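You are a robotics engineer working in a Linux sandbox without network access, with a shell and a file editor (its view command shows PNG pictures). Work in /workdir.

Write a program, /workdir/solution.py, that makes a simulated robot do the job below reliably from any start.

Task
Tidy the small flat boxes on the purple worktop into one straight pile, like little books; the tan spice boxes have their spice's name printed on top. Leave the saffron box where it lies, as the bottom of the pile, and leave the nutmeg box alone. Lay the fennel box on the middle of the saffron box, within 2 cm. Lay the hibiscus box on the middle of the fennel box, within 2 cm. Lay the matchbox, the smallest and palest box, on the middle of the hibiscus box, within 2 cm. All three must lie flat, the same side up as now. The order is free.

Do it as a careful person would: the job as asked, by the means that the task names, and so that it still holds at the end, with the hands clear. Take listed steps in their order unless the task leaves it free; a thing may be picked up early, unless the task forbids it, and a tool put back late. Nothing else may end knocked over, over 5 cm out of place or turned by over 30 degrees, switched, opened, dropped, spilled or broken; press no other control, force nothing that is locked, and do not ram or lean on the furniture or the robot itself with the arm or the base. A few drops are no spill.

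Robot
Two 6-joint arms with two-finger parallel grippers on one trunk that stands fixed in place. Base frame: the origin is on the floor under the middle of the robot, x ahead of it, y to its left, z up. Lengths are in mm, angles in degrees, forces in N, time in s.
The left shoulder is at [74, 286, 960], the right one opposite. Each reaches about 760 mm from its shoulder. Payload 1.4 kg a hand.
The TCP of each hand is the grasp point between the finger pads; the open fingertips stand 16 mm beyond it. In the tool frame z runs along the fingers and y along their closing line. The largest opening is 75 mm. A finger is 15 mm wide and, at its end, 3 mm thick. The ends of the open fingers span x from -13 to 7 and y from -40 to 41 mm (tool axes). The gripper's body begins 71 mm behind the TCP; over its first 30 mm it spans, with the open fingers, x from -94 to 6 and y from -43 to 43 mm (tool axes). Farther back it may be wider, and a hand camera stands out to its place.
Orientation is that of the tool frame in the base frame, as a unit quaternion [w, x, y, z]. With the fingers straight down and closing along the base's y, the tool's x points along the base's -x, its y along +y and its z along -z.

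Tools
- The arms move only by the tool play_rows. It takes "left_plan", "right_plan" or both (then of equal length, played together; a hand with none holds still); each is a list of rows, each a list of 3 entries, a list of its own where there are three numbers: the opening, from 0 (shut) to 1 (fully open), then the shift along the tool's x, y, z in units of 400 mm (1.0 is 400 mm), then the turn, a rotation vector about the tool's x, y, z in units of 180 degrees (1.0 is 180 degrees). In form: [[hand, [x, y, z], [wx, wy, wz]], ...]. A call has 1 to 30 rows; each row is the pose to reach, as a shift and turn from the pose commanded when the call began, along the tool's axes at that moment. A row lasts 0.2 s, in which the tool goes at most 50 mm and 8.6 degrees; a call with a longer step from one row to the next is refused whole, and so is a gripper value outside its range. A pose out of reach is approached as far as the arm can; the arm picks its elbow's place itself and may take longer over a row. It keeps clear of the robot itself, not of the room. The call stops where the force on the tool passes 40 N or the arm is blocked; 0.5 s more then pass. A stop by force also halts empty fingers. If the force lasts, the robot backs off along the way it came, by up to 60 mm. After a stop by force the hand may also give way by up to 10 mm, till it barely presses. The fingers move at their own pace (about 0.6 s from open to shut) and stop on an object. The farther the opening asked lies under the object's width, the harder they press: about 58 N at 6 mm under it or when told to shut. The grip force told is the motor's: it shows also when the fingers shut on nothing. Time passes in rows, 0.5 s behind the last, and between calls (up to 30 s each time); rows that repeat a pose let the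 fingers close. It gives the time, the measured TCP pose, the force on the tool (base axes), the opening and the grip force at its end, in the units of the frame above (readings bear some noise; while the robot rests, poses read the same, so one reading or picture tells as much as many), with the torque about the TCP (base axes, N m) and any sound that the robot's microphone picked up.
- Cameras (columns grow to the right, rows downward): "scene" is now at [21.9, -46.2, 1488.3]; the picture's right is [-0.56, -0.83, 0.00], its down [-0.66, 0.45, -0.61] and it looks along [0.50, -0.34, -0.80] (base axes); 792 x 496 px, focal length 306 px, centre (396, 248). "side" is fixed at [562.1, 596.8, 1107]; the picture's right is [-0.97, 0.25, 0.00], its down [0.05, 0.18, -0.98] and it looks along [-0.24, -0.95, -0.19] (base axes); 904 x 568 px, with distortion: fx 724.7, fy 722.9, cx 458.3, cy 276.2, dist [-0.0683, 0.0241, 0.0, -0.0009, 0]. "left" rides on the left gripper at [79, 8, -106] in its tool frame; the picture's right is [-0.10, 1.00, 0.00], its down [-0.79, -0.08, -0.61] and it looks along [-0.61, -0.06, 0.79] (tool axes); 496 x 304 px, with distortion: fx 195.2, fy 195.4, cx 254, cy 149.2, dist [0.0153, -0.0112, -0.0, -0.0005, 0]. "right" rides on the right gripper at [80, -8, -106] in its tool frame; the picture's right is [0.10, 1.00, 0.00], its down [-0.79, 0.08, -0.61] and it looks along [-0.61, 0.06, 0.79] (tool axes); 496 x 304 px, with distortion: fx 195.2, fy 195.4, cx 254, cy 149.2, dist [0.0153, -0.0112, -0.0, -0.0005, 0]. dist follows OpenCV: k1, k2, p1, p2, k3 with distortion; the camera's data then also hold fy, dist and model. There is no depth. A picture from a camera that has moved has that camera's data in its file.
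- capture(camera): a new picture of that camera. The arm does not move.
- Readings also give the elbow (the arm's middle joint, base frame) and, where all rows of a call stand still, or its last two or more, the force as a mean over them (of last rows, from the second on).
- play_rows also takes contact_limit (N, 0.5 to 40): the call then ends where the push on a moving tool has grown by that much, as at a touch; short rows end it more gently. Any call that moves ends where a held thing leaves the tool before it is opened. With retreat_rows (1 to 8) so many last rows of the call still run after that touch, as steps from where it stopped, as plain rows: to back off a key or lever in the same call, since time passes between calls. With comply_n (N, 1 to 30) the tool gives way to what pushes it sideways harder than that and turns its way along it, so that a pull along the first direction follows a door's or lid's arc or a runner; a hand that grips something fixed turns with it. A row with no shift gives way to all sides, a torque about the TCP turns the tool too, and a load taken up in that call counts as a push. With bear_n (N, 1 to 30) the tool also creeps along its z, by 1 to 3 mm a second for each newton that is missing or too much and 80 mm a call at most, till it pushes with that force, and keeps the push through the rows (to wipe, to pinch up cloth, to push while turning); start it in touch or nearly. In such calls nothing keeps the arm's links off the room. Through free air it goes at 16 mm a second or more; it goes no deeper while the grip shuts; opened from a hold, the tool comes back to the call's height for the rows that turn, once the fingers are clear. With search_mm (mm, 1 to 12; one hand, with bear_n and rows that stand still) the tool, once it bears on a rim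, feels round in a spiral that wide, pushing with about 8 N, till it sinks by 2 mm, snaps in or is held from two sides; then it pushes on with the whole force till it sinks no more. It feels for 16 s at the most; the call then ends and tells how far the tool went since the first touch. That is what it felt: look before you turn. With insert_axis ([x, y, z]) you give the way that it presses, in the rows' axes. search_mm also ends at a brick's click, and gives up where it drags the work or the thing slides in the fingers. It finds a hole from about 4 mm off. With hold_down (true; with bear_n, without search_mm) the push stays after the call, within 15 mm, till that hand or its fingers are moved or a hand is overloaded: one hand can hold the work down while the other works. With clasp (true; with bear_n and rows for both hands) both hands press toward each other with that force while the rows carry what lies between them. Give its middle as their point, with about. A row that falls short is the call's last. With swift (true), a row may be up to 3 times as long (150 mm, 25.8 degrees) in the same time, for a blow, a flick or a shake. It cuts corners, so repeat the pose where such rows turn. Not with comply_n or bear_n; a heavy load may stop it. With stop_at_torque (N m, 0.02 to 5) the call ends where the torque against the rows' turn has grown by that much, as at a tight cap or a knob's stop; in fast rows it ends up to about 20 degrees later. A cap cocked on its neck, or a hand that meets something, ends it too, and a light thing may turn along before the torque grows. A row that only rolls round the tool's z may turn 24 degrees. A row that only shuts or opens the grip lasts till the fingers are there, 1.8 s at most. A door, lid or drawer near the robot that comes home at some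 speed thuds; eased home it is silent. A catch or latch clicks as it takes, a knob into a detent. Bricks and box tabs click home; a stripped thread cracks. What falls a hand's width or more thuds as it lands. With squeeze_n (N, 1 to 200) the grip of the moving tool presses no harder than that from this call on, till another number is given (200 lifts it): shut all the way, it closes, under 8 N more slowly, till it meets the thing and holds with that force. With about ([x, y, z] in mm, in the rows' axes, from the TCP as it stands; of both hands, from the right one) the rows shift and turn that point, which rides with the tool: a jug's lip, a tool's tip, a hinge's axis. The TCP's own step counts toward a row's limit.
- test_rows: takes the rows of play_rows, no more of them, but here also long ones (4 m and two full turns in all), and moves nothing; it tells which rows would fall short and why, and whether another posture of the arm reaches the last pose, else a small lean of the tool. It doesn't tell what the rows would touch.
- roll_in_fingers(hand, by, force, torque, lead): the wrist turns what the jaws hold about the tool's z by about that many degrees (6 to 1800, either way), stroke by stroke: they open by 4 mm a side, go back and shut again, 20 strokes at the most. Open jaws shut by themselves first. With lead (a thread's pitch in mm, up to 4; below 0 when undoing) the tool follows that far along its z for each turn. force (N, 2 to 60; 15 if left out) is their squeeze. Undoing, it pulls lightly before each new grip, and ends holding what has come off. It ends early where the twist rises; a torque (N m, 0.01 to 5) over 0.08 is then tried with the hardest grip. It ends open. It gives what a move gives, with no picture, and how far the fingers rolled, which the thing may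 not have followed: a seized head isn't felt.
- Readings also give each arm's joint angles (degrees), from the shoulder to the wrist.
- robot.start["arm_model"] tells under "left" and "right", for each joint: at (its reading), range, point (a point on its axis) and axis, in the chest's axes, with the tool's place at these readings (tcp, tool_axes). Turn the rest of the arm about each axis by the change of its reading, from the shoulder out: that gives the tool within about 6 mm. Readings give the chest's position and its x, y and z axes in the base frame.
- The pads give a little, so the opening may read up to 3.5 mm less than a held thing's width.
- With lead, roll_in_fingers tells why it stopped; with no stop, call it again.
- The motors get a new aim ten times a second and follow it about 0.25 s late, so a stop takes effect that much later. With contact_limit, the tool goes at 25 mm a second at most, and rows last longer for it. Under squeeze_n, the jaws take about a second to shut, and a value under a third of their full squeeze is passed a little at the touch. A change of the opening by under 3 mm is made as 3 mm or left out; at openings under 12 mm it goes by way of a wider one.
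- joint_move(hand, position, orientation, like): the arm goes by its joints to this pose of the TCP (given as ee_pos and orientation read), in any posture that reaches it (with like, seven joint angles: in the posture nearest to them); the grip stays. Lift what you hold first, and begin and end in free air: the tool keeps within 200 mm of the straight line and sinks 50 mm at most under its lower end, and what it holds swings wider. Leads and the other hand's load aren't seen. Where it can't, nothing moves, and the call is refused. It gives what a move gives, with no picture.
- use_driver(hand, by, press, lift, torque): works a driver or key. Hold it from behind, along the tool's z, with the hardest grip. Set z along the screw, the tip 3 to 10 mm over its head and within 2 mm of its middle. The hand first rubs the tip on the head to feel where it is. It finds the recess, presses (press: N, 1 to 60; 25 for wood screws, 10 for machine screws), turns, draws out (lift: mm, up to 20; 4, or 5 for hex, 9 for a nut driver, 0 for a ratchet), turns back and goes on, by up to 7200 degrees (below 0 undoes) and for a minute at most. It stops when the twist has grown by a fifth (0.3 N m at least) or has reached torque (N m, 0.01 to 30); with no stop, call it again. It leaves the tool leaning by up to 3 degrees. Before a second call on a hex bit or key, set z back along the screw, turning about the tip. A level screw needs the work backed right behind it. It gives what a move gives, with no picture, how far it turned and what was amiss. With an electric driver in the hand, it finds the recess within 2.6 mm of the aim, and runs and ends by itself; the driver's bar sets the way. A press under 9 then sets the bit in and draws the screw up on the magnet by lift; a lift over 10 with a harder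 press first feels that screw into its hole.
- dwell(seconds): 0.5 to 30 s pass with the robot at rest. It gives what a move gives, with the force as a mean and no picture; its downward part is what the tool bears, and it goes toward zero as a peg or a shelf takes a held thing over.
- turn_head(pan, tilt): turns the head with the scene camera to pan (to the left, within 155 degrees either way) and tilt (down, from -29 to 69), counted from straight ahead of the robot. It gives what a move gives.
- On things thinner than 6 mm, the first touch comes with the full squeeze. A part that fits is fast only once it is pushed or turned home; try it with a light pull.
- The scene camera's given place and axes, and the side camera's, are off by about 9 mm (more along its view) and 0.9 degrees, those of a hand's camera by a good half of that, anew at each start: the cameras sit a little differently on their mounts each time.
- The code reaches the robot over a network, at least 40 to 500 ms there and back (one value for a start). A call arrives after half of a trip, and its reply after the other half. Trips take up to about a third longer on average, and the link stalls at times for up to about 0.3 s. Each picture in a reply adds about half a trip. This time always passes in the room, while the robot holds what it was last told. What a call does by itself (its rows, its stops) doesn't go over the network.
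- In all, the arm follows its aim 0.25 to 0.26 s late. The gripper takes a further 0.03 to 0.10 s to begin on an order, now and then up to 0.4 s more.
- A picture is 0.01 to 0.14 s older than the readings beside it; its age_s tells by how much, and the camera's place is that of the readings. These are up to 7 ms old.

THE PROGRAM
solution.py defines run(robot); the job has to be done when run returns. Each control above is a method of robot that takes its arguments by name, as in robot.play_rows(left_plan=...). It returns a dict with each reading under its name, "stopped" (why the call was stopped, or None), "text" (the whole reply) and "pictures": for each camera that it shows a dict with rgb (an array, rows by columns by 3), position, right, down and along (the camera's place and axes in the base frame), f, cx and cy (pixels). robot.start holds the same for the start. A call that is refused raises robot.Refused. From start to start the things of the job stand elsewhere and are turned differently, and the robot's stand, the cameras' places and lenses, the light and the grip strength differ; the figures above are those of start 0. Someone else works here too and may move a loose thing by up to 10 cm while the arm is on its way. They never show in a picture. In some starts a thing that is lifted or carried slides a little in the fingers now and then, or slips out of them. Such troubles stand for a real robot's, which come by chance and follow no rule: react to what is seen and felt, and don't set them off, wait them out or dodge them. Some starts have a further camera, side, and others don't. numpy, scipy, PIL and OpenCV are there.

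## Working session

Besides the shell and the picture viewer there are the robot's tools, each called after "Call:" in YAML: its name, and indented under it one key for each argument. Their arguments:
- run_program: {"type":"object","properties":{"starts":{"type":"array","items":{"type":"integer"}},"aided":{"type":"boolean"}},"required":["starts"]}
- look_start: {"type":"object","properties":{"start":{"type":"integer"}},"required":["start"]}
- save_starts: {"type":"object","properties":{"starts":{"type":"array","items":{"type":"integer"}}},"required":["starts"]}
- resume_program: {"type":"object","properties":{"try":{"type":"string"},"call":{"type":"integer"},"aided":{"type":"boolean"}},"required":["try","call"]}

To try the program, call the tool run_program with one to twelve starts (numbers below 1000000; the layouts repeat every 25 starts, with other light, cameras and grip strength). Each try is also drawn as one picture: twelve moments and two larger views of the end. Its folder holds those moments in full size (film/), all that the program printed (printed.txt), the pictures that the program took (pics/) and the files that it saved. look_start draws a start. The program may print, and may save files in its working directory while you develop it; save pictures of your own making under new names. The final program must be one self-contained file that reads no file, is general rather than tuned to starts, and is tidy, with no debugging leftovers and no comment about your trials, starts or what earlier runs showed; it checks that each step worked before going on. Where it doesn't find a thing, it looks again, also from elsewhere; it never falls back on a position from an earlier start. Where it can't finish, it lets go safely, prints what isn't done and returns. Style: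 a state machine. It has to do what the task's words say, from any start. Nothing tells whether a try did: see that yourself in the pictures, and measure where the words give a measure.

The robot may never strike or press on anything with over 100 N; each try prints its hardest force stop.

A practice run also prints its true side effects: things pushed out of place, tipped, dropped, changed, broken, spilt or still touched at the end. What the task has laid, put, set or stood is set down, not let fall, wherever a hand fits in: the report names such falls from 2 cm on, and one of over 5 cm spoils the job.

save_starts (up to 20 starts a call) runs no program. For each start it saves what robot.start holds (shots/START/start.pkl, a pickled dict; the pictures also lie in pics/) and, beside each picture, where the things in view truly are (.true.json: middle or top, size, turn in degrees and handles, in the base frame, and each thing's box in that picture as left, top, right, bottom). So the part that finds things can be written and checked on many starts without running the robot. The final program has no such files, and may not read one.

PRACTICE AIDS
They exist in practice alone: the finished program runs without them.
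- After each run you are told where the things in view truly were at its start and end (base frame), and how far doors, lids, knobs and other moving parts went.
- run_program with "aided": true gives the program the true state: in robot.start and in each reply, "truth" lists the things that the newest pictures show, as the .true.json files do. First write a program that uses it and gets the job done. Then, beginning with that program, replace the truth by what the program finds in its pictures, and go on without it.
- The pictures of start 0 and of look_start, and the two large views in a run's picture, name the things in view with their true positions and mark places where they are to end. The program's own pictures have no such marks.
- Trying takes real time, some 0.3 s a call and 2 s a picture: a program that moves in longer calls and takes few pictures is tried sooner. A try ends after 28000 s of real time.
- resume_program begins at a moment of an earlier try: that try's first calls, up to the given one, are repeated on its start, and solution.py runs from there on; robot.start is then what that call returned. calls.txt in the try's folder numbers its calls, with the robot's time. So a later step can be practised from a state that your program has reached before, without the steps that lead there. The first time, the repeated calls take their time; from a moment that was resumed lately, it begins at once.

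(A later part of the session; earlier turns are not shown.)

Call:
run_program:
  starts: [300,301,302,303,304,305,306,307,308,309,310,311]

```text
start 300: the program ran to its end; ended at 162 s after 95 calls; force stops 0; side effects: none; picture: runs/034_start300/film.png
truly, at the start (base frame, mm): fennel box middle [606.0, -332.0, 833.0], turned -90.0 degrees; saffron box middle [576.0, -67.0, 833.0], turned -2.0 degrees; hibiscus box middle [463.0, -3.0, 833.0], turned -90.0 degrees; matchbox middle [448.0, -164.0, 832.0], turned -15.0 degrees; nutmeg box middle [690.0, -92.0, 833.0], turned -90.0 degrees
truly, at the end (base frame, mm): fennel box middle [581.0, -67.0, 849.0], turned -2.0 degrees; saffron box middle [577.0, -67.0, 833.0], turned -2.0 degrees; hibiscus box middle [583.0, -72.0, 865.0], turned 178.0 degrees; matchbox middle [588.0, -75.0, 880.0], turned -3.0 degrees; oven knob middle [372.0, 718.0, 734.0], turned to 0.0 degrees (shut 0.0, open 210.0)
truly, parts that move: oven knob turns from 0 (shut) to 210 (open) degrees: 0 at the start, 0 to 0 on the way, 0 at the end; middle corner cupboard door turns from 0 (shut) to 100 (open) degrees: 0 at the start, 0 to 0 on the way, 0 at the end; cooker gas valve turns from 0 (shut) to 90 (open) degrees: 0 at the start, 0 to 0 on the way, 0 at the end
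The fennel box lies 3 mm from the middle of the saffron box.
The hibiscus box lies 3 mm from the middle of the fennel box.
The matchbox lies 6 mm from the middle of the hibiscus box.
The pile is done.

start 301: the program ran to its end; ended at 204 s after 115 calls; force stops 0; side effects: none; picture: runs/034_start301/film.png
truly, at the start (base frame, mm): fennel box middle [451.0, 41.0, 833.0], turned -90.0 degrees; saffron box middle [580.0, 260.0, 833.0], turned -19.0 degrees; hibiscus box middle [398.0, 211.0, 833.0], turned -90.0 degrees; matchbox middle [476.0, 152.0, 832.0], turned -164.0 degrees; nutmeg box middle [640.0, 155.0, 833.0], turned -90.0 degrees
truly, at the end (base frame, mm): fennel box middle [581.0, 258.0, 849.0], turned -18.0 degrees; saffron box middle [581.0, 259.0, 833.0], turned -19.0 degrees; hibiscus box middle [578.0, 257.0, 865.0], turned -18.0 degrees; matchbox middle [577.0, 259.0, 880.0], turned 161.0 degrees; oven knob middle [321.0, 718.0, 734.0], turned to 0.0 degrees (shut 0.0, open 210.0)
truly, parts that move: oven knob turns from 0 (shut) to 210 (open) degrees: 0 at the start, 0 to 0 on the way, 0 at the end; cooker gas valve turns from 0 (shut) to 90 (open) degrees: 0 at the start, 0 to 0 on the way, 0 at the end; left corner cupboard door turns from 0 (shut) to 100 (open) degrees: 0 at the start, 0 to 0 on the way, 0 at the end
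The fennel box lies 10 mm from the middle of the saffron box.
The hibiscus box lies 0 mm from the middle of the fennel box.
GRIP: the matchbox is no longer where it was
The matchbox lies 0 mm from the middle of the hibiscus box.
The pile is done.

start 302: the program ran to its end; ended at 148 s after 96 calls; force stops 0; side effects: none; picture: runs/034_start302/film.png
truly, at the start (base frame, mm): fennel box middle [359.0, 89.0, 833.0], turned -90.0 degrees; saffron box middle [537.0, 122.0, 833.0], turned -36.0 degrees; hibiscus box middle [424.0, 402.0, 833.0], turned -90.0 degrees; matchbox middle [439.0, 260.0, 832.0], turned 158.0 degrees; nutmeg box middle [590.0, 222.0, 833.0], turned -90.0 degrees; heater adapter cord middle [588.0, -509.0, 1296.0]
truly, at the end (base frame, mm): fennel box middle [536.0, 117.0, 849.0], turned -35.0 degrees; saffron box middle [538.0, 122.0, 833.0], turned -36.0 degrees; hibiscus box middle [531.0, 111.0, 865.0], turned 145.0 degrees; matchbox middle [527.0, 106.0, 880.0], turned 144.0 degrees; nutmeg box middle [590.0, 222.0, 833.0], turned -90.0 degrees
truly, parts that move: oven knob turns from 0 (shut) to 210 (open) degrees: 0 at the start, 0 to 0 on the way, 0 at the end; middle corner cupboard door turns from 0 (shut) to 100 (open) degrees: 0 at the start, 0 to 0 on the way, 0 at the end; cooker gas valve turns from 0 (shut) to 90 (open) degrees: 0 at the start, 0 to 0 on the way, 0 at the end; left corner cupboard door turns from 0 (shut) to 100 (open) degrees: 0 at the start, 0 to 0 on the way, 0 at the end
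The fennel box lies 7 mm from the middle of the saffron box.
The hibiscus box lies 7 mm from the middle of the fennel box.
The matchbox lies 7 mm from the middle of the hibiscus box.
The pile is done.

start 303: the program ran to its end; ended at 166 s after 107 calls; force stops 0; side effects: none; picture: runs/034_start303/film.png
truly, at the start (base frame, mm): fennel box middle [417.0, -196.0, 833.0], turned -90.0 degrees; saffron box middle [515.0, -132.0, 833.0], turned -153.0 degrees; hibiscus box middle [427.0, 89.0, 833.0], turned -90.0 degrees; matchbox middle [411.0, -27.0, 832.0], turned 65.0 degrees; nutmeg box middle [590.0, 22.0, 833.0], turned -90.0 degrees
truly, at the end (base frame, mm): fennel box middle [516.0, -129.0, 849.0], turned 27.0 degrees; saffron box middle [516.0, -132.0, 833.0], turned -154.0 degrees; hibiscus box middle [516.0, -132.0, 865.0], turned -153.0 degrees; matchbox middle [516.0, -132.0, 880.0], turned 27.0 degrees
truly, parts that move: middle corner cupboard door turns from 0 (shut) to 100 (open) degrees: 0 at the start, 0 to 0 on the way, 0 at the end
The fennel box lies 4 mm from the middle of the saffron box.
The hibiscus box lies 2 mm from the middle of the fennel box.
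The matchbox lies 0 mm from the middle of the hibiscus box.
The pile is done.

start 304: the program ran to its end; ended at 162 s after 115 calls; force stops 0; side effects: none; picture: runs/034_start304/film.png
truly, at the start (base frame, mm): fennel box middle [439.0, -231.0, 833.0], turned -90.0 degrees; saffron box middle [480.0, -94.0, 833.0], turned -69.0 degrees; hibiscus box middle [489.0, 11.0, 833.0], turned -90.0 degrees; matchbox middle [406.0, 6.0, 832.0], turned 0.0 degrees; nutmeg box middle [640.0, -88.0, 833.0], turned -90.0 degrees
truly, at the end (base frame, mm): fennel box middle [478.0, -95.0, 849.0], turned -69.0 degrees; saffron box middle [480.0, -94.0, 833.0], turned -69.0 degrees; hibiscus box middle [478.0, -97.0, 865.0], turned -69.0 degrees; matchbox middle [478.0, -100.0, 880.0], turned 111.0 degrees; oven knob middle [322.0, 718.0, 734.0], turned to 0.0 degrees (shut 0.0, open 210.0)
truly, parts that move: oven knob turns from 0 (shut) to 210 (open) degrees: 0 at the start, 0 to 0 on the way, 0 at the end; middle corner cupboard door turns from 0 (shut) to 100 (open) degrees: 0 at the start, 0 to 0 on the way, 0 at the end
The fennel box lies 3 mm from the middle of the saffron box.
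The hibiscus box lies 3 mm from the middle of the fennel box.
The matchbox lies 3 mm from the middle of the hibiscus box.
The pile is done.

start 305: the program ran to its end; ended at 179 s after 109 calls; force stops 0; side effects: none; picture: runs/034_start305/film.png
truly, at the start (base frame, mm): fennel box middle [547.0, -407.0, 833.0], turned -90.0 degrees; saffron box middle [534.0, -152.0, 833.0], turned -85.0 degrees; hibiscus box middle [379.0, -45.0, 833.0], turned -90.0 degrees; matchbox middle [453.0, -168.0, 832.0], turned 133.0 degrees; nutmeg box middle [640.0, -150.0, 833.0], turned -90.0 degrees
truly, at the end (base frame, mm): fennel box middle [534.0, -151.0, 849.0], turned 96.0 degrees; saffron box middle [535.0, -152.0, 833.0], turned -84.0 degrees; hibiscus box middle [534.0, -155.0, 865.0], turned 96.0 degrees; matchbox middle [536.0, -153.0, 880.0], turned 95.0 degrees; oven knob middle [322.0, 718.0, 734.0], turned to 0.0 degrees (shut 0.0, open 210.0)
truly, parts that move: oven knob turns from 0 (shut) to 210 (open) degrees: 0 at the start, 0 to 0 on the way, 0 at the end; middle corner cupboard door turns from 0 (shut) to 100 (open) degrees: 0 at the start, 0 to 0 on the way, 0 at the end
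The fennel box lies 3 mm from the middle of the saffron box.
The hibiscus box lies 4 mm from the middle of the fennel box.
The matchbox lies 3 mm from the middle of the hibiscus box.
The pile is done.

start 306: the program ran to its end; ended at 155 s after 96 calls; force stops 0; side effects: none; picture: runs/034_start306/film.png
truly, at the start (base frame, mm): fennel box middle [600.0, -101.0, 833.0], turned -90.0 degrees; saffron box middle [569.0, 24.0, 833.0], turned 9.0 degrees; hibiscus box middle [522.0, 181.0, 833.0], turned -90.0 degrees; matchbox middle [432.0, 82.0, 832.0], turned 99.0 degrees; nutmeg box middle [679.0, 30.0, 833.0], turned -90.0 degrees
truly, at the end (base frame, mm): fennel box middle [571.0, 22.0, 849.0], turned -171.0 degrees; saffron box middle [571.0, 24.0, 833.0], turned 9.0 degrees; hibiscus box middle [570.0, 22.0, 865.0], turned 10.0 degrees; matchbox middle [575.0, 19.0, 880.0], turned 9.0 degrees; oven knob middle [322.0, 718.0, 734.0], turned to 0.0 degrees (shut 0.0, open 210.0)
truly, parts that move: oven knob turns from 0 (shut) to 210 (open) degrees: 0 at the start, 0 to 0 on the way, 0 at the end; cooker gas valve turns from 0 (shut) to 90 (open) degrees: 0 at the start, 0 to 0 on the way, 0 at the end
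The fennel box lies 4 mm from the middle of the saffron box.
The hibiscus box lies 0 mm from the middle of the fennel box.
The matchbox lies 8 mm from the middle of the hibiscus box.
The pile is done.

start 307: the program ran to its end; ended at 163 s after 99 calls; force stops 0; side effects: none; picture: runs/034_start307/film.png
truly, at the start (base frame, mm): fennel box middle [567.0, -146.0, 833.0], turned -90.0 degrees; saffron box middle [509.0, -29.0, 833.0], turned 178.0 degrees; hibiscus box middle [424.0, 226.0, 833.0], turned -90.0 degrees; matchbox middle [422.0, 74.0, 832.0], turned 155.0 degrees
truly, at the end (base frame, mm): fennel box middle [511.0, -30.0, 849.0], turned 177.0 degrees; saffron box middle [510.0, -29.0, 833.0], turned 177.0 degrees; hibiscus box middle [510.0, -31.0, 865.0], turned -3.0 degrees; matchbox middle [513.0, -30.0, 880.0], turned 178.0 degrees; oven knob middle [372.0, 768.0, 734.0], turned to 0.0 degrees (shut 0.0, open 210.0)
truly, parts that move: oven knob turns from 0 (shut) to 210 (open) degrees: 0 at the start, 0 to 0 on the way, 0 at the end; left corner cupboard door turns from 0 (shut) to 100 (open) degrees: 0 at the start, 0 to 0 on the way, 0 at the end; middle corner cupboard door turns from 0 (shut) to 100 (open) degrees: 0 at the start, 0 to 0 on the way, 0 at the end
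The fennel box lies 0 mm from the middle of the saffron box.
The hibiscus box lies 2 mm from the middle of the fennel box.
The matchbox lies 3 mm from the middle of the hibiscus box.
The pile is done.

start 308: the program ran to its end; ended at 230 s after 148 calls; force stops 0; side effects: none; picture: runs/034_start308/film.png
truly, at the start (base frame, mm): fennel box middle [589.0, -155.0, 833.0], turned -90.0 degrees; saffron box middle [560.0, 97.0, 833.0], turned 2.0 degrees; hibiscus box middle [446.0, 156.0, 833.0], turned -90.0 degrees; matchbox middle [401.0, 52.0, 832.0], turned -27.0 degrees
truly, at the end (base frame, mm): fennel box middle [560.0, 98.0, 849.0], turned 2.0 degrees; saffron box middle [561.0, 97.0, 833.0], turned 2.0 degrees; hibiscus box middle [558.0, 100.0, 865.0], turned 4.0 degrees; matchbox middle [558.0, 101.0, 880.0], turned 5.0 degrees; oven knob middle [322.0, 718.0, 734.0], turned to 0.0 degrees (shut 0.0, open 210.0)
truly, parts that move: oven knob turns from 0 (shut) to 210 (open) degrees: 0 at the start, 0 to 0 on the way, 0 at the end; middle corner cupboard door turns from 0 (shut) to 100 (open) degrees: 0 at the start, 0 to 0 on the way, 0 at the end; cooker gas valve turns from 0 (shut) to 90 (open) degrees: 0 at the start, 0 to 0 on the way, 0 at the end
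The fennel box lies 5 mm from the middle of the saffron box.
The hibiscus box lies 0 mm from the middle of the fennel box.
GRIP: the matchbox is no longer where it was
The matchbox lies 2 mm from the middle of the hibiscus box.
The pile is done.

start 309: the program ran to its end; ended at 171 s after 102 calls; force stops 0; side effects: none; picture: runs/034_start309/film.png
truly, at the start (base frame, mm): fennel box middle [536.0, -177.0, 833.0], turned -90.0 degrees; saffron box middle [546.0, 31.0, 833.0], turned -175.0 degrees; hibiscus box middle [486.0, 270.0, 833.0], turned -90.0 degrees; matchbox middle [401.0, 33.0, 832.0], turned -112.0 degrees; nutmeg box middle [695.0, 80.0, 833.0], turned -90.0 degrees
truly, at the end (base frame, mm): fennel box middle [547.0, 31.0, 849.0], turned -174.0 degrees; saffron box middle [547.0, 31.0, 833.0], turned -175.0 degrees; hibiscus box middle [545.0, 29.0, 865.0], turned -174.0 degrees; matchbox middle [546.0, 30.0, 880.0], turned 6.0 degrees; oven knob middle [322.0, 768.0, 734.0], turned to 0.0 degrees (shut 0.0, open 210.0)
truly, parts that move: oven knob turns from 0 (shut) to 210 (open) degrees: 0 at the start, 0 to 0 on the way, 0 at the end; cooker gas valve turns from 0 (shut) to 90 (open) degrees: 0 at the start, 0 to 0 on the way, 0 at the end; middle corner cupboard door turns from 0 (shut) to 100 (open) degrees: 0 at the start, 0 to 0 on the way, 0 at the end
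The fennel box lies 3 mm from the middle of the saffron box.
The hibiscus box lies 3 mm from the middle of the fennel box.
The matchbox lies 3 mm from the middle of the hibiscus box.
The pile is done.

start 310: the program ran to its end; ended at 180 s after 103 calls; force stops 0; side effects: none; picture: runs/034_start310/film.png
truly, at the start (base frame, mm): fennel box middle [550.0, -272.0, 833.0], turned -90.0 degrees; saffron box middle [587.0, -111.0, 833.0], turned 92.0 degrees; hibiscus box middle [463.0, -17.0, 833.0], turned -90.0 degrees; matchbox middle [428.0, -292.0, 832.0], turned 162.0 degrees; nutmeg box middle [690.0, -146.0, 833.0], turned -90.0 degrees
truly, at the end (base frame, mm): fennel box middle [587.0, -110.0, 849.0], turned -91.0 degrees; saffron box middle [587.0, -110.0, 833.0], turned 92.0 degrees; hibiscus box middle [586.0, -110.0, 865.0], turned -93.0 degrees; matchbox middle [585.0, -112.0, 880.0], turned 87.0 degrees; oven knob middle [372.0, 668.0, 734.0], turned to 0.0 degrees (shut 0.0, open 210.0); front right burner knob middle [372.0, 755.0, 734.0], turned to 0.0 degrees (shut 0.0, open 160.0)
truly, parts that move: oven knob turns from 0 (shut) to 210 (open) degrees: 0 at the start, 0 to 0 on the way, 0 at the end; front right burner knob turns from 0 (shut) to 160 (open) degrees: 0 at the start, 0 to 0 on the way, 0 at the end; cooker gas valve turns from 0 (shut) to 90 (open) degrees: 0 at the start, 0 to 0 on the way, 0 at the end; middle corner cupboard door turns from 0 (shut) to 100 (open) degrees: 0 at the start, 0 to 0 on the way, 0 at the end
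The fennel box lies 3 mm from the middle of the saffron box.
The hibiscus box lies 0 mm from the middle of the fennel box.
The matchbox lies 2 mm from the middle of the hibiscus box.
The pile is done.

start 311: the program ran to its end; ended at 169 s after 105 calls; force stops 0; side effects: none; picture: runs/034_start311/film.png
truly, at the start (base frame, mm): fennel box middle [498.0, -128.0, 833.0], turned -90.0 degrees; saffron box middle [492.0, 50.0, 833.0], turned -16.0 degrees; hibiscus box middle [561.0, 183.0, 833.0], turned -90.0 degrees; matchbox middle [382.0, 100.0, 832.0], turned -75.0 degrees; nutmeg box middle [640.0, 75.0, 833.0], turned -90.0 degrees
truly, at the end (base frame, mm): fennel box middle [496.0, 49.0, 849.0], turned 161.0 degrees; saffron box middle [493.0, 50.0, 833.0], turned -16.0 degrees; hibiscus box middle [497.0, 47.0, 865.0], turned -19.0 degrees; matchbox middle [498.0, 49.0, 880.0], turned -18.0 degrees; oven knob middle [321.0, 668.0, 734.0], turned to 0.0 degrees (shut 0.0, open 210.0); front right burner knob middle [321.0, 755.0, 734.0], turned to 0.0 degrees (shut 0.0, open 160.0)
truly, parts that move: oven knob turns from 0 (shut) to 210 (open) degrees: 0 at the start, 0 to 0 on the way, 0 at the end; front right burner knob turns from 0 (shut) to 160 (open) degrees: 0 at the start, 0 to 0 on the way, 0 at the end; middle corner cupboard door turns from 0 (shut) to 100 (open) degrees: 0 at the start, 0 to 0 on the way, 0 at the end; cooker gas valve turns from 0 (shut) to 90 (open) degrees: 0 at the start, 0 to 0 on the way, 0 at the end
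The fennel box lies 3 mm from the middle of the saffron box.
The hibiscus box lies 4 mm from the middle of the fennel box.
The matchbox lies 2 mm from the middle of the hibiscus box.
The pile is done.
```

```bash
cd /workdir/runs/034_start301; ls; ls pics | tr '\n' ' '; echo; tail -45 calls.txt | cut -c1-110; cd ../034_start308; ls pics | tr '\n' ' '
```

```text
calls.txt
film
film.png
pics
printed.txt
solution.py
000_left.json 000_left.png 000_right.json 000_right.png 000_scene.json 000_scene.png 000_side.json 000_side.png 001_left.json 001_left.png 002_right.json 002_right.png 007_scene.json 007_scene.png 010_left.json 010_left.png 015_left.json 015_left.png 017_left.json 017_left.png 019_left.json 019_left.png 022_left.json 022_left.png 028_left.json 028_left.png 031_left.json 031_left.png 033_left.json 033_left.png 048_scene.json 048_scene.png 051_left.json 051_left.png 056_left.json 056_left.png 058_left.json 058_left.png 063_left.json 063_left.png 066_left.json 066_left.png 068_left.json 068_left.png 084_scene.json 084_scene.png 087_left.json 087_left.png 092_left.json 092_left.png 100_scene.json 100_scene.png 103_left.json 103_left.png 107_left.json 107_left.png 110_left.json 110_left.png 112_left.json 112_left.png 114_left.json 114_left.png 120_left.json 120_left.png 122_left.json 122_left.png 125_left.json 125_left.png 139_scene.json 139_scene.png 
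71 131.0 s play_rows
72 132.5 s play_rows
73 134.2 s play_rows
74 134.5 s capture
75 136.4 s play_rows
76 138.6 s play_rows
77 140.1 s play_rows
78 141.4 s play_rows
79 145.4 s play_rows
80 146.8 s turn_head
81 147.1 s capture
82 155.0 s play_rows
83 155.3 s capture
84 159.8 s play_rows
85 161.5 s play_rows
86 163.1 s play_rows
87 163.5 s capture
88 164.9 s play_rows
89 165.3 s capture
90 167.1 s play_rows
91 167.5 s capture
92 169.1 s play_rows
93 169.5 s capture
94 171.1 s play_rows
95 172.8 s play_rows
96 174.2 s play_rows
97 175.5 s play_rows
98 175.9 s capture
99 179.5 s play_rows
100 179.8 s capture
101 183.1 s play_rows
102 183.4 s capture
103 185.1 s play_rows
104 186.4 s play_rows
105 187.7 s play_rows
106 188.7 s play_rows
107 189.8 s play_rows
108 191.3 s play_rows
109 192.6 s play_rows
110 194.5 s play_rows
111 195.8 s play_rows
112 198.0 s play_rows
113 201.9 s play_rows
114 203.2 s turn_head
115 203.6 s capture
000_left.json 000_left.png 000_right.json 000_right.png 000_scene.json 000_scene.png 000_side.json 000_side.png 001_left.json 001_left.png 002_right.json 002_right.png 005_scene.json 005_scene.png 008_right.json 008_right.png 013_right.json 013_right.png 015_right.json 015_right.png 021_right.json 021_right.png 023_right.json 023_right.png 040_scene.json 040_scene.png 043_left.json 043_left.png 048_left.json 048_left.png 050_left.json 050_left.png 052_left.json 052_left.png 054_left.json 054_left.png 060_left.json 060_left.png 063_left.json 063_left.png 065_left.json 065_left.png 082_scene.json 082_scene.png 085_left.json 085_left.png 089_left.json 089_left.png 092_left.json 092_left.png 097_left.json 097_left.png 100_left.json 100_left.png 102_left.json 102_left.png 119_scene.json 119_scene.png 122_left.json 122_left.png 126_left.json 126_left.png 135_scene.json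 135_scene.png 138_left.json 138_left.png 142_left.json 142_left.png 144_left.json 144_left.png 147_left.json 147_left.png 149_left.json 149_left.png 154_left.json 154_left.png 157_left.json 157_left.png 159_left.json 159_left.png 174_scene.json 174_scene.png 
```

View /workdir/runs/034_start301/film.png

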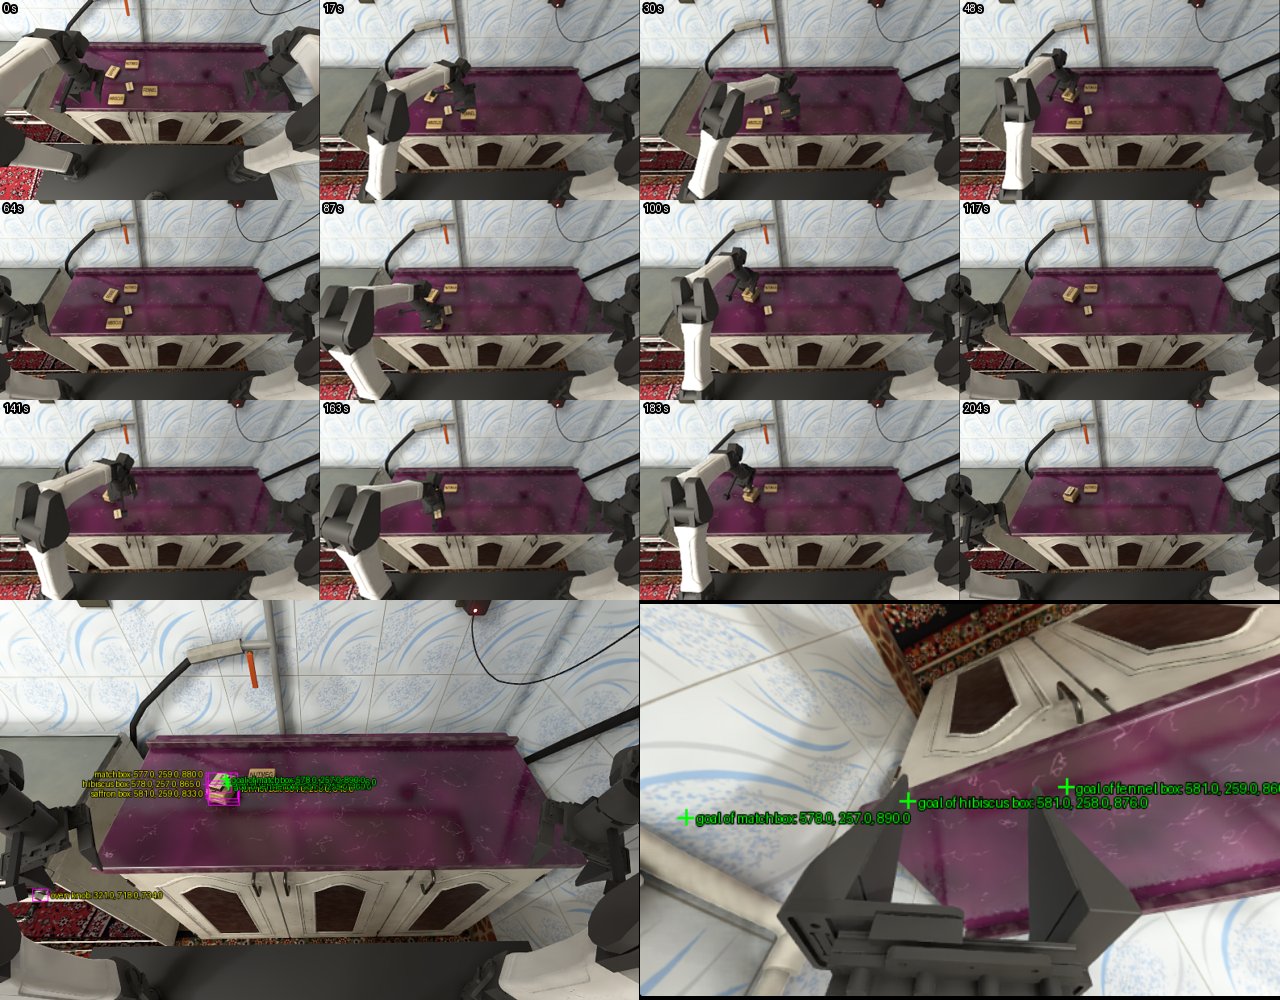

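```bash
cd /workdir/runs; python3 - <<'E'
import cv2,numpy as np
rows=[]
for r,ps in (('034_start301',['084_scene','087_left','092_left','100_scene']),('034_start308',['119_scene','122_left','126_left','135_scene'])):
    ims=[]
    for p in ps:
        im=cv2.imread(f'{r}/pics/{p}.png')
        if 'scene' in p: im=cv2.resize(im[150:340,180:490],(496,304))
        im=cv2.resize(im,(440,270)); cv2.putText(im,r[-3:]+' '+p,(4,260),0,0.6,(0,255,255),2); ims.append(im)
    rows.append(np.hstack(ims))
cv2.imwrite('/tmp/a.png',np.vstack(rows))
E
```

```text
(no output)
```

View /tmp/a.png

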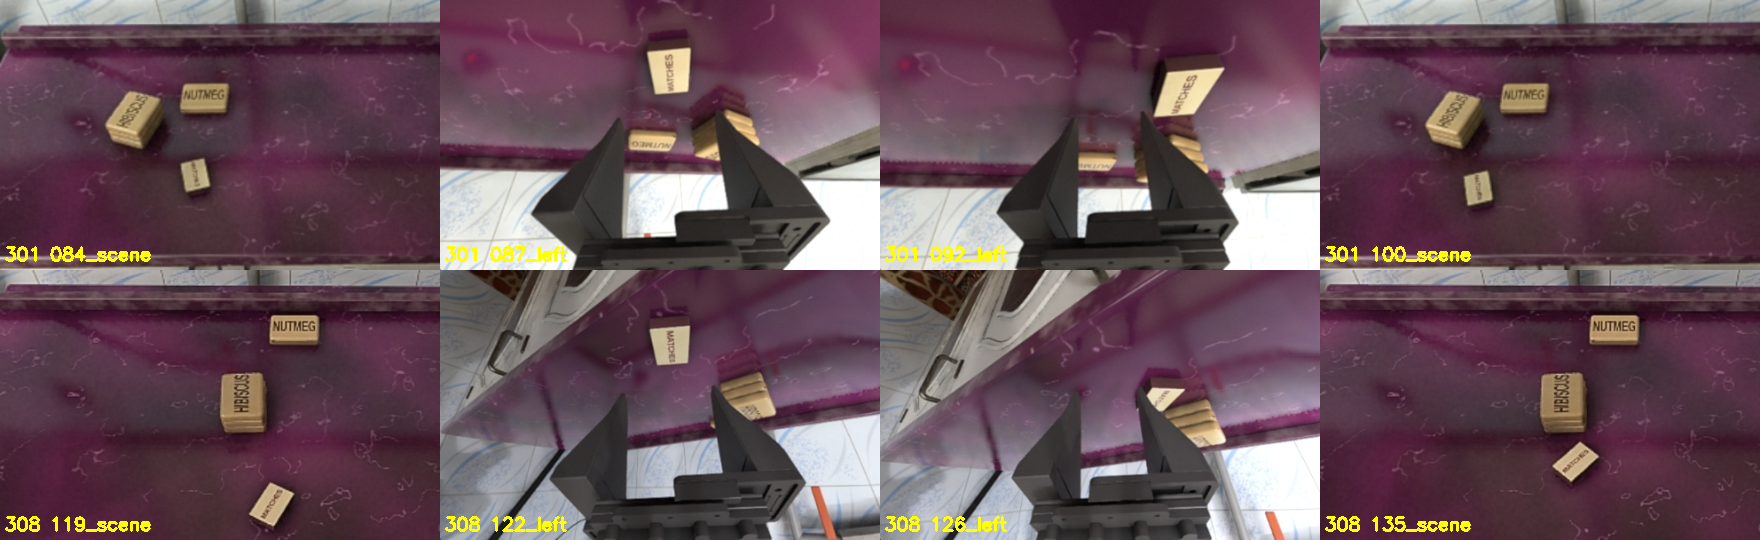

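Call:
run_program:
  starts: [312,313,314,315,316,317,318,319,320,321,322,323]

```text
start 312: the program ran to its end; ended at 160 s after 100 calls; force stops 0; side effects: none; picture: runs/035_start312/film.png
truly, at the start (base frame, mm): fennel box middle [461.0, -193.0, 833.0], turned -90.0 degrees; saffron box middle [610.0, -289.0, 833.0], turned -117.0 degrees; hibiscus box middle [516.0, 27.0, 833.0], turned -90.0 degrees; matchbox middle [404.0, -90.0, 832.0], turned 67.0 degrees; nutmeg box middle [640.0, -183.0, 833.0], turned -90.0 degrees
truly, at the end (base frame, mm): fennel box middle [612.0, -287.0, 849.0], turned -115.0 degrees; saffron box middle [611.0, -289.0, 833.0], turned -117.0 degrees; hibiscus box middle [614.0, -283.0, 865.0], turned -115.0 degrees; matchbox middle [614.0, -286.0, 880.0], turned 64.0 degrees; oven knob middle [321.0, 668.0, 734.0], turned to 0.0 degrees (shut 0.0, open 210.0); front right burner knob middle [321.0, 755.0, 734.0], turned to 0.0 degrees (shut 0.0, open 160.0)
truly, parts that move: oven knob turns from 0 (shut) to 210 (open) degrees: 0 at the start, 0 to 0 on the way, 0 at the end; front right burner knob turns from 0 (shut) to 160 (open) degrees: 0 at the start, 0 to 0 on the way, 0 at the end; middle corner cupboard door turns from 0 (shut) to 100 (open) degrees: 0 at the start, 0 to 0 on the way, 0 at the end; cooker gas valve turns from 0 (shut) to 90 (open) degrees: 0 at the start, 0 to 0 on the way, 0 at the end
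The fennel box lies 2 mm from the middle of the saffron box.
The hibiscus box lies 2 mm from the middle of the fennel box.
The matchbox lies 2 mm from the middle of the hibiscus box.
The pile is done.

start 313: the program ran to its end; ended at 157 s after 113 calls; force stops 0; side effects: none; picture: runs/035_start313/film.png
truly, at the start (base frame, mm): fennel box middle [411.0, -46.0, 833.0], turned -90.0 degrees; saffron box middle [541.0, 180.0, 833.0], turned -34.0 degrees; hibiscus box middle [544.0, 409.0, 833.0], turned -90.0 degrees; matchbox middle [476.0, 277.0, 832.0], turned -91.0 degrees; nutmeg box middle [640.0, 205.0, 833.0], turned -90.0 degrees
truly, at the end (base frame, mm): fennel box middle [546.0, 179.0, 849.0], turned -33.0 degrees; saffron box middle [542.0, 180.0, 833.0], turned -34.0 degrees; hibiscus box middle [546.0, 175.0, 865.0], turned 146.0 degrees; matchbox middle [544.0, 173.0, 880.0], turned -35.0 degrees; oven knob middle [321.0, 718.0, 734.0], turned to 0.0 degrees (shut 0.0, open 210.0)
truly, parts that move: oven knob turns from 0 (shut) to 210 (open) degrees: 0 at the start, 0 to 0 on the way, 0 at the end; middle corner cupboard door turns from 0 (shut) to 100 (open) degrees: 0 at the start, 0 to 0 on the way, 0 at the end; cooker gas valve turns from 0 (shut) to 90 (open) degrees: 0 at the start, 0 to 0 on the way, 0 at the end; left corner cupboard door turns from 0 (shut) to 100 (open) degrees: 0 at the start, 0 to 0 on the way, 0 at the end
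The fennel box lies 3 mm from the middle of the saffron box.
The hibiscus box lies 5 mm from the middle of the fennel box.
GRIP: the matchbox is no longer where it was
The matchbox lies 5 mm from the middle of the hibiscus box.
The pile is done.

start 314: the program ran to its end; ended at 233 s after 161 calls; force stops 0; side effects: none; picture: runs/035_start314/film.png
truly, at the start (base frame, mm): fennel box middle [430.0, -310.0, 833.0], turned -90.0 degrees; saffron box middle [516.0, 69.0, 833.0], turned -10.0 degrees; hibiscus box middle [508.0, 164.0, 833.0], turned -90.0 degrees; matchbox middle [512.0, -100.0, 832.0], turned -152.0 degrees; nutmeg box middle [640.0, -43.0, 833.0], turned -90.0 degrees
truly, at the end (base frame, mm): fennel box middle [523.0, 71.0, 849.0], turned -11.0 degrees; saffron box middle [517.0, 69.0, 833.0], turned -10.0 degrees; hibiscus box middle [521.0, 68.0, 865.0], turned -10.0 degrees; matchbox middle [520.0, 66.0, 880.0], turned 171.0 degrees; oven knob middle [322.0, 718.0, 734.0], turned to 0.0 degrees (shut 0.0, open 210.0); front right burner knob middle [322.0, 805.0, 734.0], turned to 0.0 degrees (shut 0.0, open 160.0)
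truly, parts that move: oven knob turns from 0 (shut) to 210 (open) degrees: 0 at the start, 0 to 0 on the way, 0 at the end; middle corner cupboard door turns from 0 (shut) to 100 (open) degrees: 0 at the start, 0 to 0 on the way, 0 at the end; cooker gas valve turns from 0 (shut) to 90 (open) degrees: 0 at the start, 0 to 0 on the way, 0 at the end; front right burner knob turns from 0 (shut) to 160 (open) degrees: 0 at the start, 0 to 0 on the way, 0 at the end
The fennel box lies 3 mm from the middle of the saffron box.
The hibiscus box lies 4 mm from the middle of the fennel box.
The matchbox lies 3 mm from the middle of the hibiscus box.
The pile is done.

start 315: the program ran to its end; ended at 167 s after 111 calls; force stops 0; side effects: none; picture: runs/035_start315/film.png
truly, at the start (base frame, mm): fennel box middle [530.0, -114.0, 833.0], turned -90.0 degrees; saffron box middle [539.0, -2.0, 833.0], turned 94.0 degrees; hibiscus box middle [461.0, 256.0, 833.0], turned -90.0 degrees; matchbox middle [442.0, 13.0, 832.0], turned -114.0 degrees; nutmeg box middle [640.0, 145.0, 833.0], turned -90.0 degrees
truly, at the end (base frame, mm): fennel box middle [541.0, -1.0, 849.0], turned -85.0 degrees; saffron box middle [540.0, -2.0, 833.0], turned 95.0 degrees; hibiscus box middle [535.0, 0.0, 865.0], turned 97.0 degrees; matchbox middle [535.0, -1.0, 880.0], turned -84.0 degrees
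truly, parts that move: oven knob turns from 0 (shut) to 210 (open) degrees: 0 at the start, 0 to 0 on the way, 0 at the end; cooker gas valve turns from 0 (shut) to 90 (open) degrees: 0 at the start, 0 to 0 on the way, 0 at the end; middle corner cupboard door turns from 0 (shut) to 100 (open) degrees: 0 at the start, 0 to 0 on the way, 0 at the end
The fennel box lies 0 mm from the middle of the saffron box.
The hibiscus box lies 6 mm from the middle of the fennel box.
The matchbox lies 2 mm from the middle of the hibiscus box.
The pile is done.

start 316: the program ran to its end; ended at 190 s after 121 calls; force stops 0; side effects: none; picture: runs/035_start316/film.png
truly, at the start (base frame, mm): fennel box middle [517.0, -299.0, 833.0], turned -90.0 degrees; saffron box middle [456.0, -174.0, 833.0], turned -2.0 degrees; hibiscus box middle [517.0, 37.0, 833.0], turned -90.0 degrees; matchbox middle [418.0, -83.0, 832.0], turned -126.0 degrees
truly, at the end (base frame, mm): fennel box middle [461.0, -173.0, 849.0], turned 0.0 degrees; saffron box middle [457.0, -174.0, 833.0], turned -1.0 degrees; hibiscus box middle [460.0, -171.0, 865.0], turned 180.0 degrees; matchbox middle [461.0, -172.0, 880.0], turned 179.0 degrees; oven knob middle [372.0, 718.0, 734.0], turned to 0.0 degrees (shut 0.0, open 210.0)
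truly, parts that move: oven knob turns from 0 (shut) to 210 (open) degrees: 0 at the start, 0 to 0 on the way, 0 at the end; middle corner cupboard door turns from 0 (shut) to 100 (open) degrees: 0 at the start, 0 to 0 on the way, 0 at the end
The fennel box lies 3 mm from the middle of the saffron box.
The hibiscus box lies 3 mm from the middle of the fennel box.
APPROACH: the matchbox is not where it was seen
The matchbox lies 4 mm from the middle of the hibiscus box.
The pile is done.

start 317: the program ran to its end; ended at 166 s after 94 calls; force stops 0; side effects: none; picture: runs/035_start317/film.png
truly, at the start (base frame, mm): fennel box middle [496.0, -58.0, 833.0], turned -90.0 degrees; saffron box middle [597.0, 150.0, 833.0], turned 121.0 degrees; hibiscus box middle [541.0, 372.0, 833.0], turned -90.0 degrees; matchbox middle [475.0, 127.0, 832.0], turned 4.0 degrees; nutmeg box middle [690.0, 170.0, 833.0], turned -90.0 degrees
truly, at the end (base frame, mm): fennel box middle [598.0, 148.0, 849.0], turned -60.0 degrees; saffron box middle [598.0, 150.0, 833.0], turned 121.0 degrees; hibiscus box middle [596.0, 144.0, 865.0], turned 120.0 degrees; matchbox middle [595.0, 143.0, 880.0], turned -60.0 degrees; oven knob middle [371.0, 668.0, 734.0], turned to 0.0 degrees (shut 0.0, open 210.0); front right burner knob middle [371.0, 755.0, 734.0], turned to 0.0 degrees (shut 0.0, open 160.0)
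truly, parts that move: oven knob turns from 0 (shut) to 210 (open) degrees: 0 at the start, 0 to 0 on the way, 0 at the end; front right burner knob turns from 0 (shut) to 160 (open) degrees: 0 at the start, 0 to 0 on the way, 0 at the end; middle corner cupboard door turns from 0 (shut) to 100 (open) degrees: 0 at the start, 0 to 0 on the way, 0 at the end; cooker gas valve turns from 0 (shut) to 90 (open) degrees: 0 at the start, 0 to 0 on the way, 0 at the end
The fennel box lies 7 mm from the middle of the saffron box.
The hibiscus box lies 7 mm from the middle of the fennel box.
The matchbox lies 0 mm from the middle of the hibiscus box.
The pile is done.

start 318: the program ran to its end; ended at 141 s after 100 calls; force stops 0; side effects: none; picture: runs/035_start318/film.png
truly, at the start (base frame, mm): fennel box middle [469.0, 14.0, 833.0], turned -90.0 degrees; saffron box middle [534.0, 175.0, 833.0], turned 106.0 degrees; hibiscus box middle [533.0, 316.0, 833.0], turned -90.0 degrees; matchbox middle [458.0, 302.0, 832.0], turned 38.0 degrees; nutmeg box middle [640.0, 182.0, 833.0], turned -90.0 degrees
truly, at the end (base frame, mm): fennel box middle [536.0, 175.0, 849.0], turned -73.0 degrees; saffron box middle [534.0, 174.0, 833.0], turned 106.0 degrees; hibiscus box middle [536.0, 174.0, 865.0], turned -74.0 degrees; matchbox middle [535.0, 175.0, 880.0], turned -75.0 degrees; oven knob middle [322.0, 718.0, 734.0], turned to 0.0 degrees (shut 0.0, open 210.0); front right burner knob middle [322.0, 805.0, 734.0], turned to 0.0 degrees (shut 0.0, open 160.0)
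truly, parts that move: oven knob turns from 0 (shut) to 210 (open) degrees: 0 at the start, 0 to 0 on the way, 0 at the end; cooker gas valve turns from 0 (shut) to 90 (open) degrees: 0 at the start, 0 to 0 on the way, 0 at the end; front right burner knob turns from 0 (shut) to 160 (open) degrees: 0 at the start, 0 to 0 on the way, 0 at the end; left corner cupboard door turns from 0 (shut) to 100 (open) degrees: 0 at the start, 0 to 0 on the way, 0 at the end
The fennel box lies 0 mm from the middle of the saffron box.
The hibiscus box lies 2 mm from the middle of the fennel box.
The matchbox lies 4 mm from the middle of the hibiscus box.
The pile is done.

start 319: the program ran to its end; ended at 152 s after 98 calls; force stops 0; side effects: none; picture: runs/035_start319/film.png
truly, at the start (base frame, mm): fennel box middle [422.0, -359.0, 833.0], turned -90.0 degrees; saffron box middle [561.0, -108.0, 833.0], turned 100.0 degrees; hibiscus box middle [500.0, 38.0, 833.0], turned -90.0 degrees; matchbox middle [400.0, -3.0, 832.0], turned 125.0 degrees; nutmeg box middle [640.0, -102.0, 833.0], turned -90.0 degrees
truly, at the end (base frame, mm): fennel box middle [562.0, -106.0, 849.0], turned -82.0 degrees; saffron box middle [562.0, -107.0, 833.0], turned 100.0 degrees; hibiscus box middle [562.0, -109.0, 865.0], turned -84.0 degrees; matchbox middle [560.0, -111.0, 880.0], turned 96.0 degrees; oven knob middle [322.0, 718.0, 734.0], turned to 0.0 degrees (shut 0.0, open 210.0)
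truly, parts that move: oven knob turns from 0 (shut) to 210 (open) degrees: 0 at the start, 0 to 0 on the way, 0 at the end; right corner cupboard door turns from 0 (shut) to 100 (open) degrees: 0 at the start, 0 to 0 on the way, 0 at the end; cooker gas valve turns from 0 (shut) to 90 (open) degrees: 0 at the start, 0 to 0 on the way, 0 at the end; middle corner cupboard door turns from 0 (shut) to 100 (open) degrees: 0 at the start, 0 to 0 on the way, 0 at the end
The fennel box lies 4 mm from the middle of the saffron box.
The hibiscus box lies 2 mm from the middle of the fennel box.
The matchbox lies 3 mm from the middle of the hibiscus box.
The pile is done.

start 320: the program ran to its end; ended at 159 s after 111 calls; force stops 0; side effects: none; picture: runs/035_start320/film.png
truly, at the start (base frame, mm): fennel box middle [474.0, -379.0, 833.0], turned -90.0 degrees; saffron box middle [437.0, -60.0, 833.0], turned 154.0 degrees; hibiscus box middle [470.0, 62.0, 833.0], turned -90.0 degrees; matchbox middle [461.0, -230.0, 832.0], turned -98.0 degrees; nutmeg box middle [640.0, -130.0, 833.0], turned -90.0 degrees
truly, at the end (base frame, mm): fennel box middle [436.0, -58.0, 849.0], turned -26.0 degrees; saffron box middle [437.0, -60.0, 833.0], turned 154.0 degrees; hibiscus box middle [433.0, -57.0, 865.0], turned -26.0 degrees; matchbox middle [432.0, -55.0, 880.0], turned -25.0 degrees; oven knob middle [322.0, 668.0, 734.0], turned to 0.0 degrees (shut 0.0, open 210.0); front right burner knob middle [322.0, 755.0, 734.0], turned to 0.0 degrees (shut 0.0, open 160.0)
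truly, parts that move: oven knob turns from 0 (shut) to 210 (open) degrees: 0 at the start, 0 to 0 on the way, 0 at the end; front right burner knob turns from 0 (shut) to 160 (open) degrees: 0 at the start, 0 to 0 on the way, 0 at the end; cooker gas valve turns from 0 (shut) to 90 (open) degrees: 0 at the start, 0 to 0 on the way, 0 at the end; middle corner cupboard door turns from 0 (shut) to 100 (open) degrees: 0 at the start, 0 to 0 on the way, 0 at the end
The fennel box lies 3 mm from the middle of the saffron box.
The hibiscus box lies 0 mm from the middle of the fennel box.
The matchbox lies 3 mm from the middle of the hibiscus box.
The pile is done.

start 321: the program ran to its end; ended at 200 s after 130 calls; force stops 0; side effects: none; picture: runs/035_start321/film.png
truly, at the start (base frame, mm): fennel box middle [618.0, -253.0, 833.0], turned -90.0 degrees; saffron box middle [609.0, -15.0, 833.0], turned -37.0 degrees; hibiscus box middle [599.0, 105.0, 833.0], turned -90.0 degrees; matchbox middle [478.0, 28.0, 832.0], turned -90.0 degrees
truly, at the end (base frame, mm): fennel box middle [610.0, -18.0, 849.0], turned -37.0 degrees; saffron box middle [610.0, -15.0, 833.0], turned -37.0 degrees; hibiscus box middle [607.0, -22.0, 865.0], turned -37.0 degrees; matchbox middle [602.0, -26.0, 880.0], turned -37.0 degrees; oven knob middle [372.0, 668.0, 734.0], turned to 0.0 degrees (shut 0.0, open 210.0)
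truly, parts that move: oven knob turns from 0 (shut) to 210 (open) degrees: 0 at the start, 0 to 0 on the way, 0 at the end; middle corner cupboard door turns from 0 (shut) to 100 (open) degrees: 0 at the start, 0 to 0 on the way, 0 at the end; cooker gas valve turns from 0 (shut) to 90 (open) degrees: 0 at the start, 0 to 0 on the way, 0 at the end
The fennel box lies 4 mm from the middle of the saffron box.
The hibiscus box lies 6 mm from the middle of the fennel box.
The matchbox lies 6 mm from the middle of the hibiscus box.
The pile is done.

start 322: the program ran to its end; ended at 160 s after 102 calls; force stops 0; side effects: none; picture: runs/035_start322/film.png
truly, at the start (base frame, mm): fennel box middle [480.0, -398.0, 833.0], turned -90.0 degrees; saffron box middle [489.0, -242.0, 833.0], turned -48.0 degrees; hibiscus box middle [462.0, -105.0, 833.0], turned -90.0 degrees; matchbox middle [370.0, -96.0, 832.0], turned 13.0 degrees; nutmeg box middle [640.0, -181.0, 833.0], turned -90.0 degrees
truly, at the end (base frame, mm): fennel box middle [489.0, -239.0, 849.0], turned -48.0 degrees; saffron box middle [489.0, -242.0, 833.0], turned -48.0 degrees; hibiscus box middle [487.0, -240.0, 865.0], turned 132.0 degrees; matchbox middle [487.0, -240.0, 880.0], turned -48.0 degrees; oven knob middle [321.0, 668.0, 734.0], turned to 0.0 degrees (shut 0.0, open 210.0); front right burner knob middle [321.0, 755.0, 734.0], turned to 0.0 degrees (shut 0.0, open 160.0)
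truly, parts that move: oven knob turns from 0 (shut) to 210 (open) degrees: 0 at the start, 0 to 0 on the way, 0 at the end; front right burner knob turns from 0 (shut) to 160 (open) degrees: 0 at the start, 0 to 0 on the way, 0 at the end; middle corner cupboard door turns from 0 (shut) to 100 (open) degrees: 0 at the start, 0 to 0 on the way, 0 at the end
The fennel box lies 3 mm from the middle of the saffron box.
The hibiscus box lies 2 mm from the middle of the fennel box.
The matchbox lies 0 mm from the middle of the hibiscus box.
The pile is done.

start 323: the program ran to its end; ended at 171 s after 104 calls; force stops 0; side effects: none; picture: runs/035_start323/film.png
truly, at the start (base frame, mm): fennel box middle [504.0, -266.0, 833.0], turned -90.0 degrees; saffron box middle [488.0, -1.0, 833.0], turned -83.0 degrees; hibiscus box middle [505.0, 176.0, 833.0], turned -90.0 degrees; matchbox middle [351.0, 73.0, 832.0], turned -63.0 degrees; nutmeg box middle [590.0, -32.0, 833.0], turned -90.0 degrees
truly, at the end (base frame, mm): fennel box middle [489.0, -1.0, 849.0], turned -83.0 degrees; saffron box middle [488.0, -1.0, 833.0], turned -83.0 degrees; hibiscus box middle [489.0, 2.0, 865.0], turned -84.0 degrees; matchbox middle [490.0, 1.0, 880.0], turned -82.0 degrees; oven knob middle [272.0, 718.0, 734.0], turned to 0.0 degrees (shut 0.0, open 210.0)
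truly, parts that move: oven knob turns from 0 (shut) to 210 (open) degrees: 0 at the start, 0 to 0 on the way, 0 at the end; cooker gas valve turns from 0 (shut) to 90 (open) degrees: 0 at the start, 0 to 0 on the way, 0 at the end
The fennel box lies 0 mm from the middle of the saffron box.
The hibiscus box lies 0 mm from the middle of the fennel box.
The matchbox lies 0 mm from the middle of the hibiscus box.
The pile is done.
```

Call:
run_program:
  starts: [324]

```text
start 324: the program ran to its end; ended at 179 s after 104 calls; force stops 0; side effects: none; picture: runs/036_start324/film.png
truly, at the start (base frame, mm): fennel box middle [420.0, -181.0, 833.0], turned -90.0 degrees; saffron box middle [500.0, 3.0, 833.0], turned -59.0 degrees; hibiscus box middle [407.0, 216.0, 833.0], turned -90.0 degrees; matchbox middle [399.0, 119.0, 832.0], turned -87.0 degrees; nutmeg box middle [640.0, 28.0, 833.0], turned -90.0 degrees
truly, at the end (base frame, mm): fennel box middle [503.0, 4.0, 849.0], turned -59.0 degrees; saffron box middle [500.0, 2.0, 833.0], turned -59.0 degrees; hibiscus box middle [503.0, 3.0, 865.0], turned -59.0 degrees; matchbox middle [504.0, 2.0, 880.0], turned -60.0 degrees; oven knob middle [322.0, 668.0, 734.0], turned to 0.0 degrees (shut 0.0, open 210.0); front right burner knob middle [322.0, 755.0, 734.0], turned to 0.0 degrees (shut 0.0, open 160.0)
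truly, parts that move: oven knob turns from 0 (shut) to 210 (open) degrees: 0 at the start, 0 to 0 on the way, 0 at the end; front right burner knob turns from 0 (shut) to 160 (open) degrees: 0 at the start, 0 to 0 on the way, 0 at the end; cooker gas valve turns from 0 (shut) to 90 (open) degrees: 0 at the start, 0 to 0 on the way, 0 at the end; middle corner cupboard door turns from 0 (shut) to 100 (open) degrees: 0 at the start, 0 to 0 on the way, 0 at the end; left corner cupboard door turns from 0 (shut) to 100 (open) degrees: 0 at the start, 0 to 0 on the way, 0 at the end
The fennel box lies 2 mm from the middle of the saffron box.
The hibiscus box lies 2 mm from the middle of the fennel box.
The matchbox lies 4 mm from the middle of the hibiscus box.
The pile is done.
```

```bash
cd /workdir/runs; python3 - <<'E'
import cv2,numpy as np,glob,json,os
# the head pictures before and after the retries
rows=[]
for r in ('035_start313','035_start316'):
    ps=sorted(glob.glob(r+'/pics/*_scene.png'))[-3:-1]
    a,b=[int(os.path.basename(p)[:3]) for p in ps]
    hand=[p for p in sorted(glob.glob(r+'/pics/*_[lr]*.png')) if a<int(os.path.basename(p)[:3])<b]
    ims=[]
    for p in [ps[0],hand[0],hand[-1],ps[1]]:
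        im=cv2.imread(p)
        if 'scene' in p: im=im[130:350,190:550]
        im=cv2.resize(im,(440,270)); cv2.putText(im,r[-3:]+' '+os.path.basename(p),(4,260),0,0.6,(0,255,255),2); ims.append(im)
    rows.append(np.hstack(ims))
cv2.imwrite('/tmp/a.png',np.vstack(rows))
E
```

```text
(no output)
```

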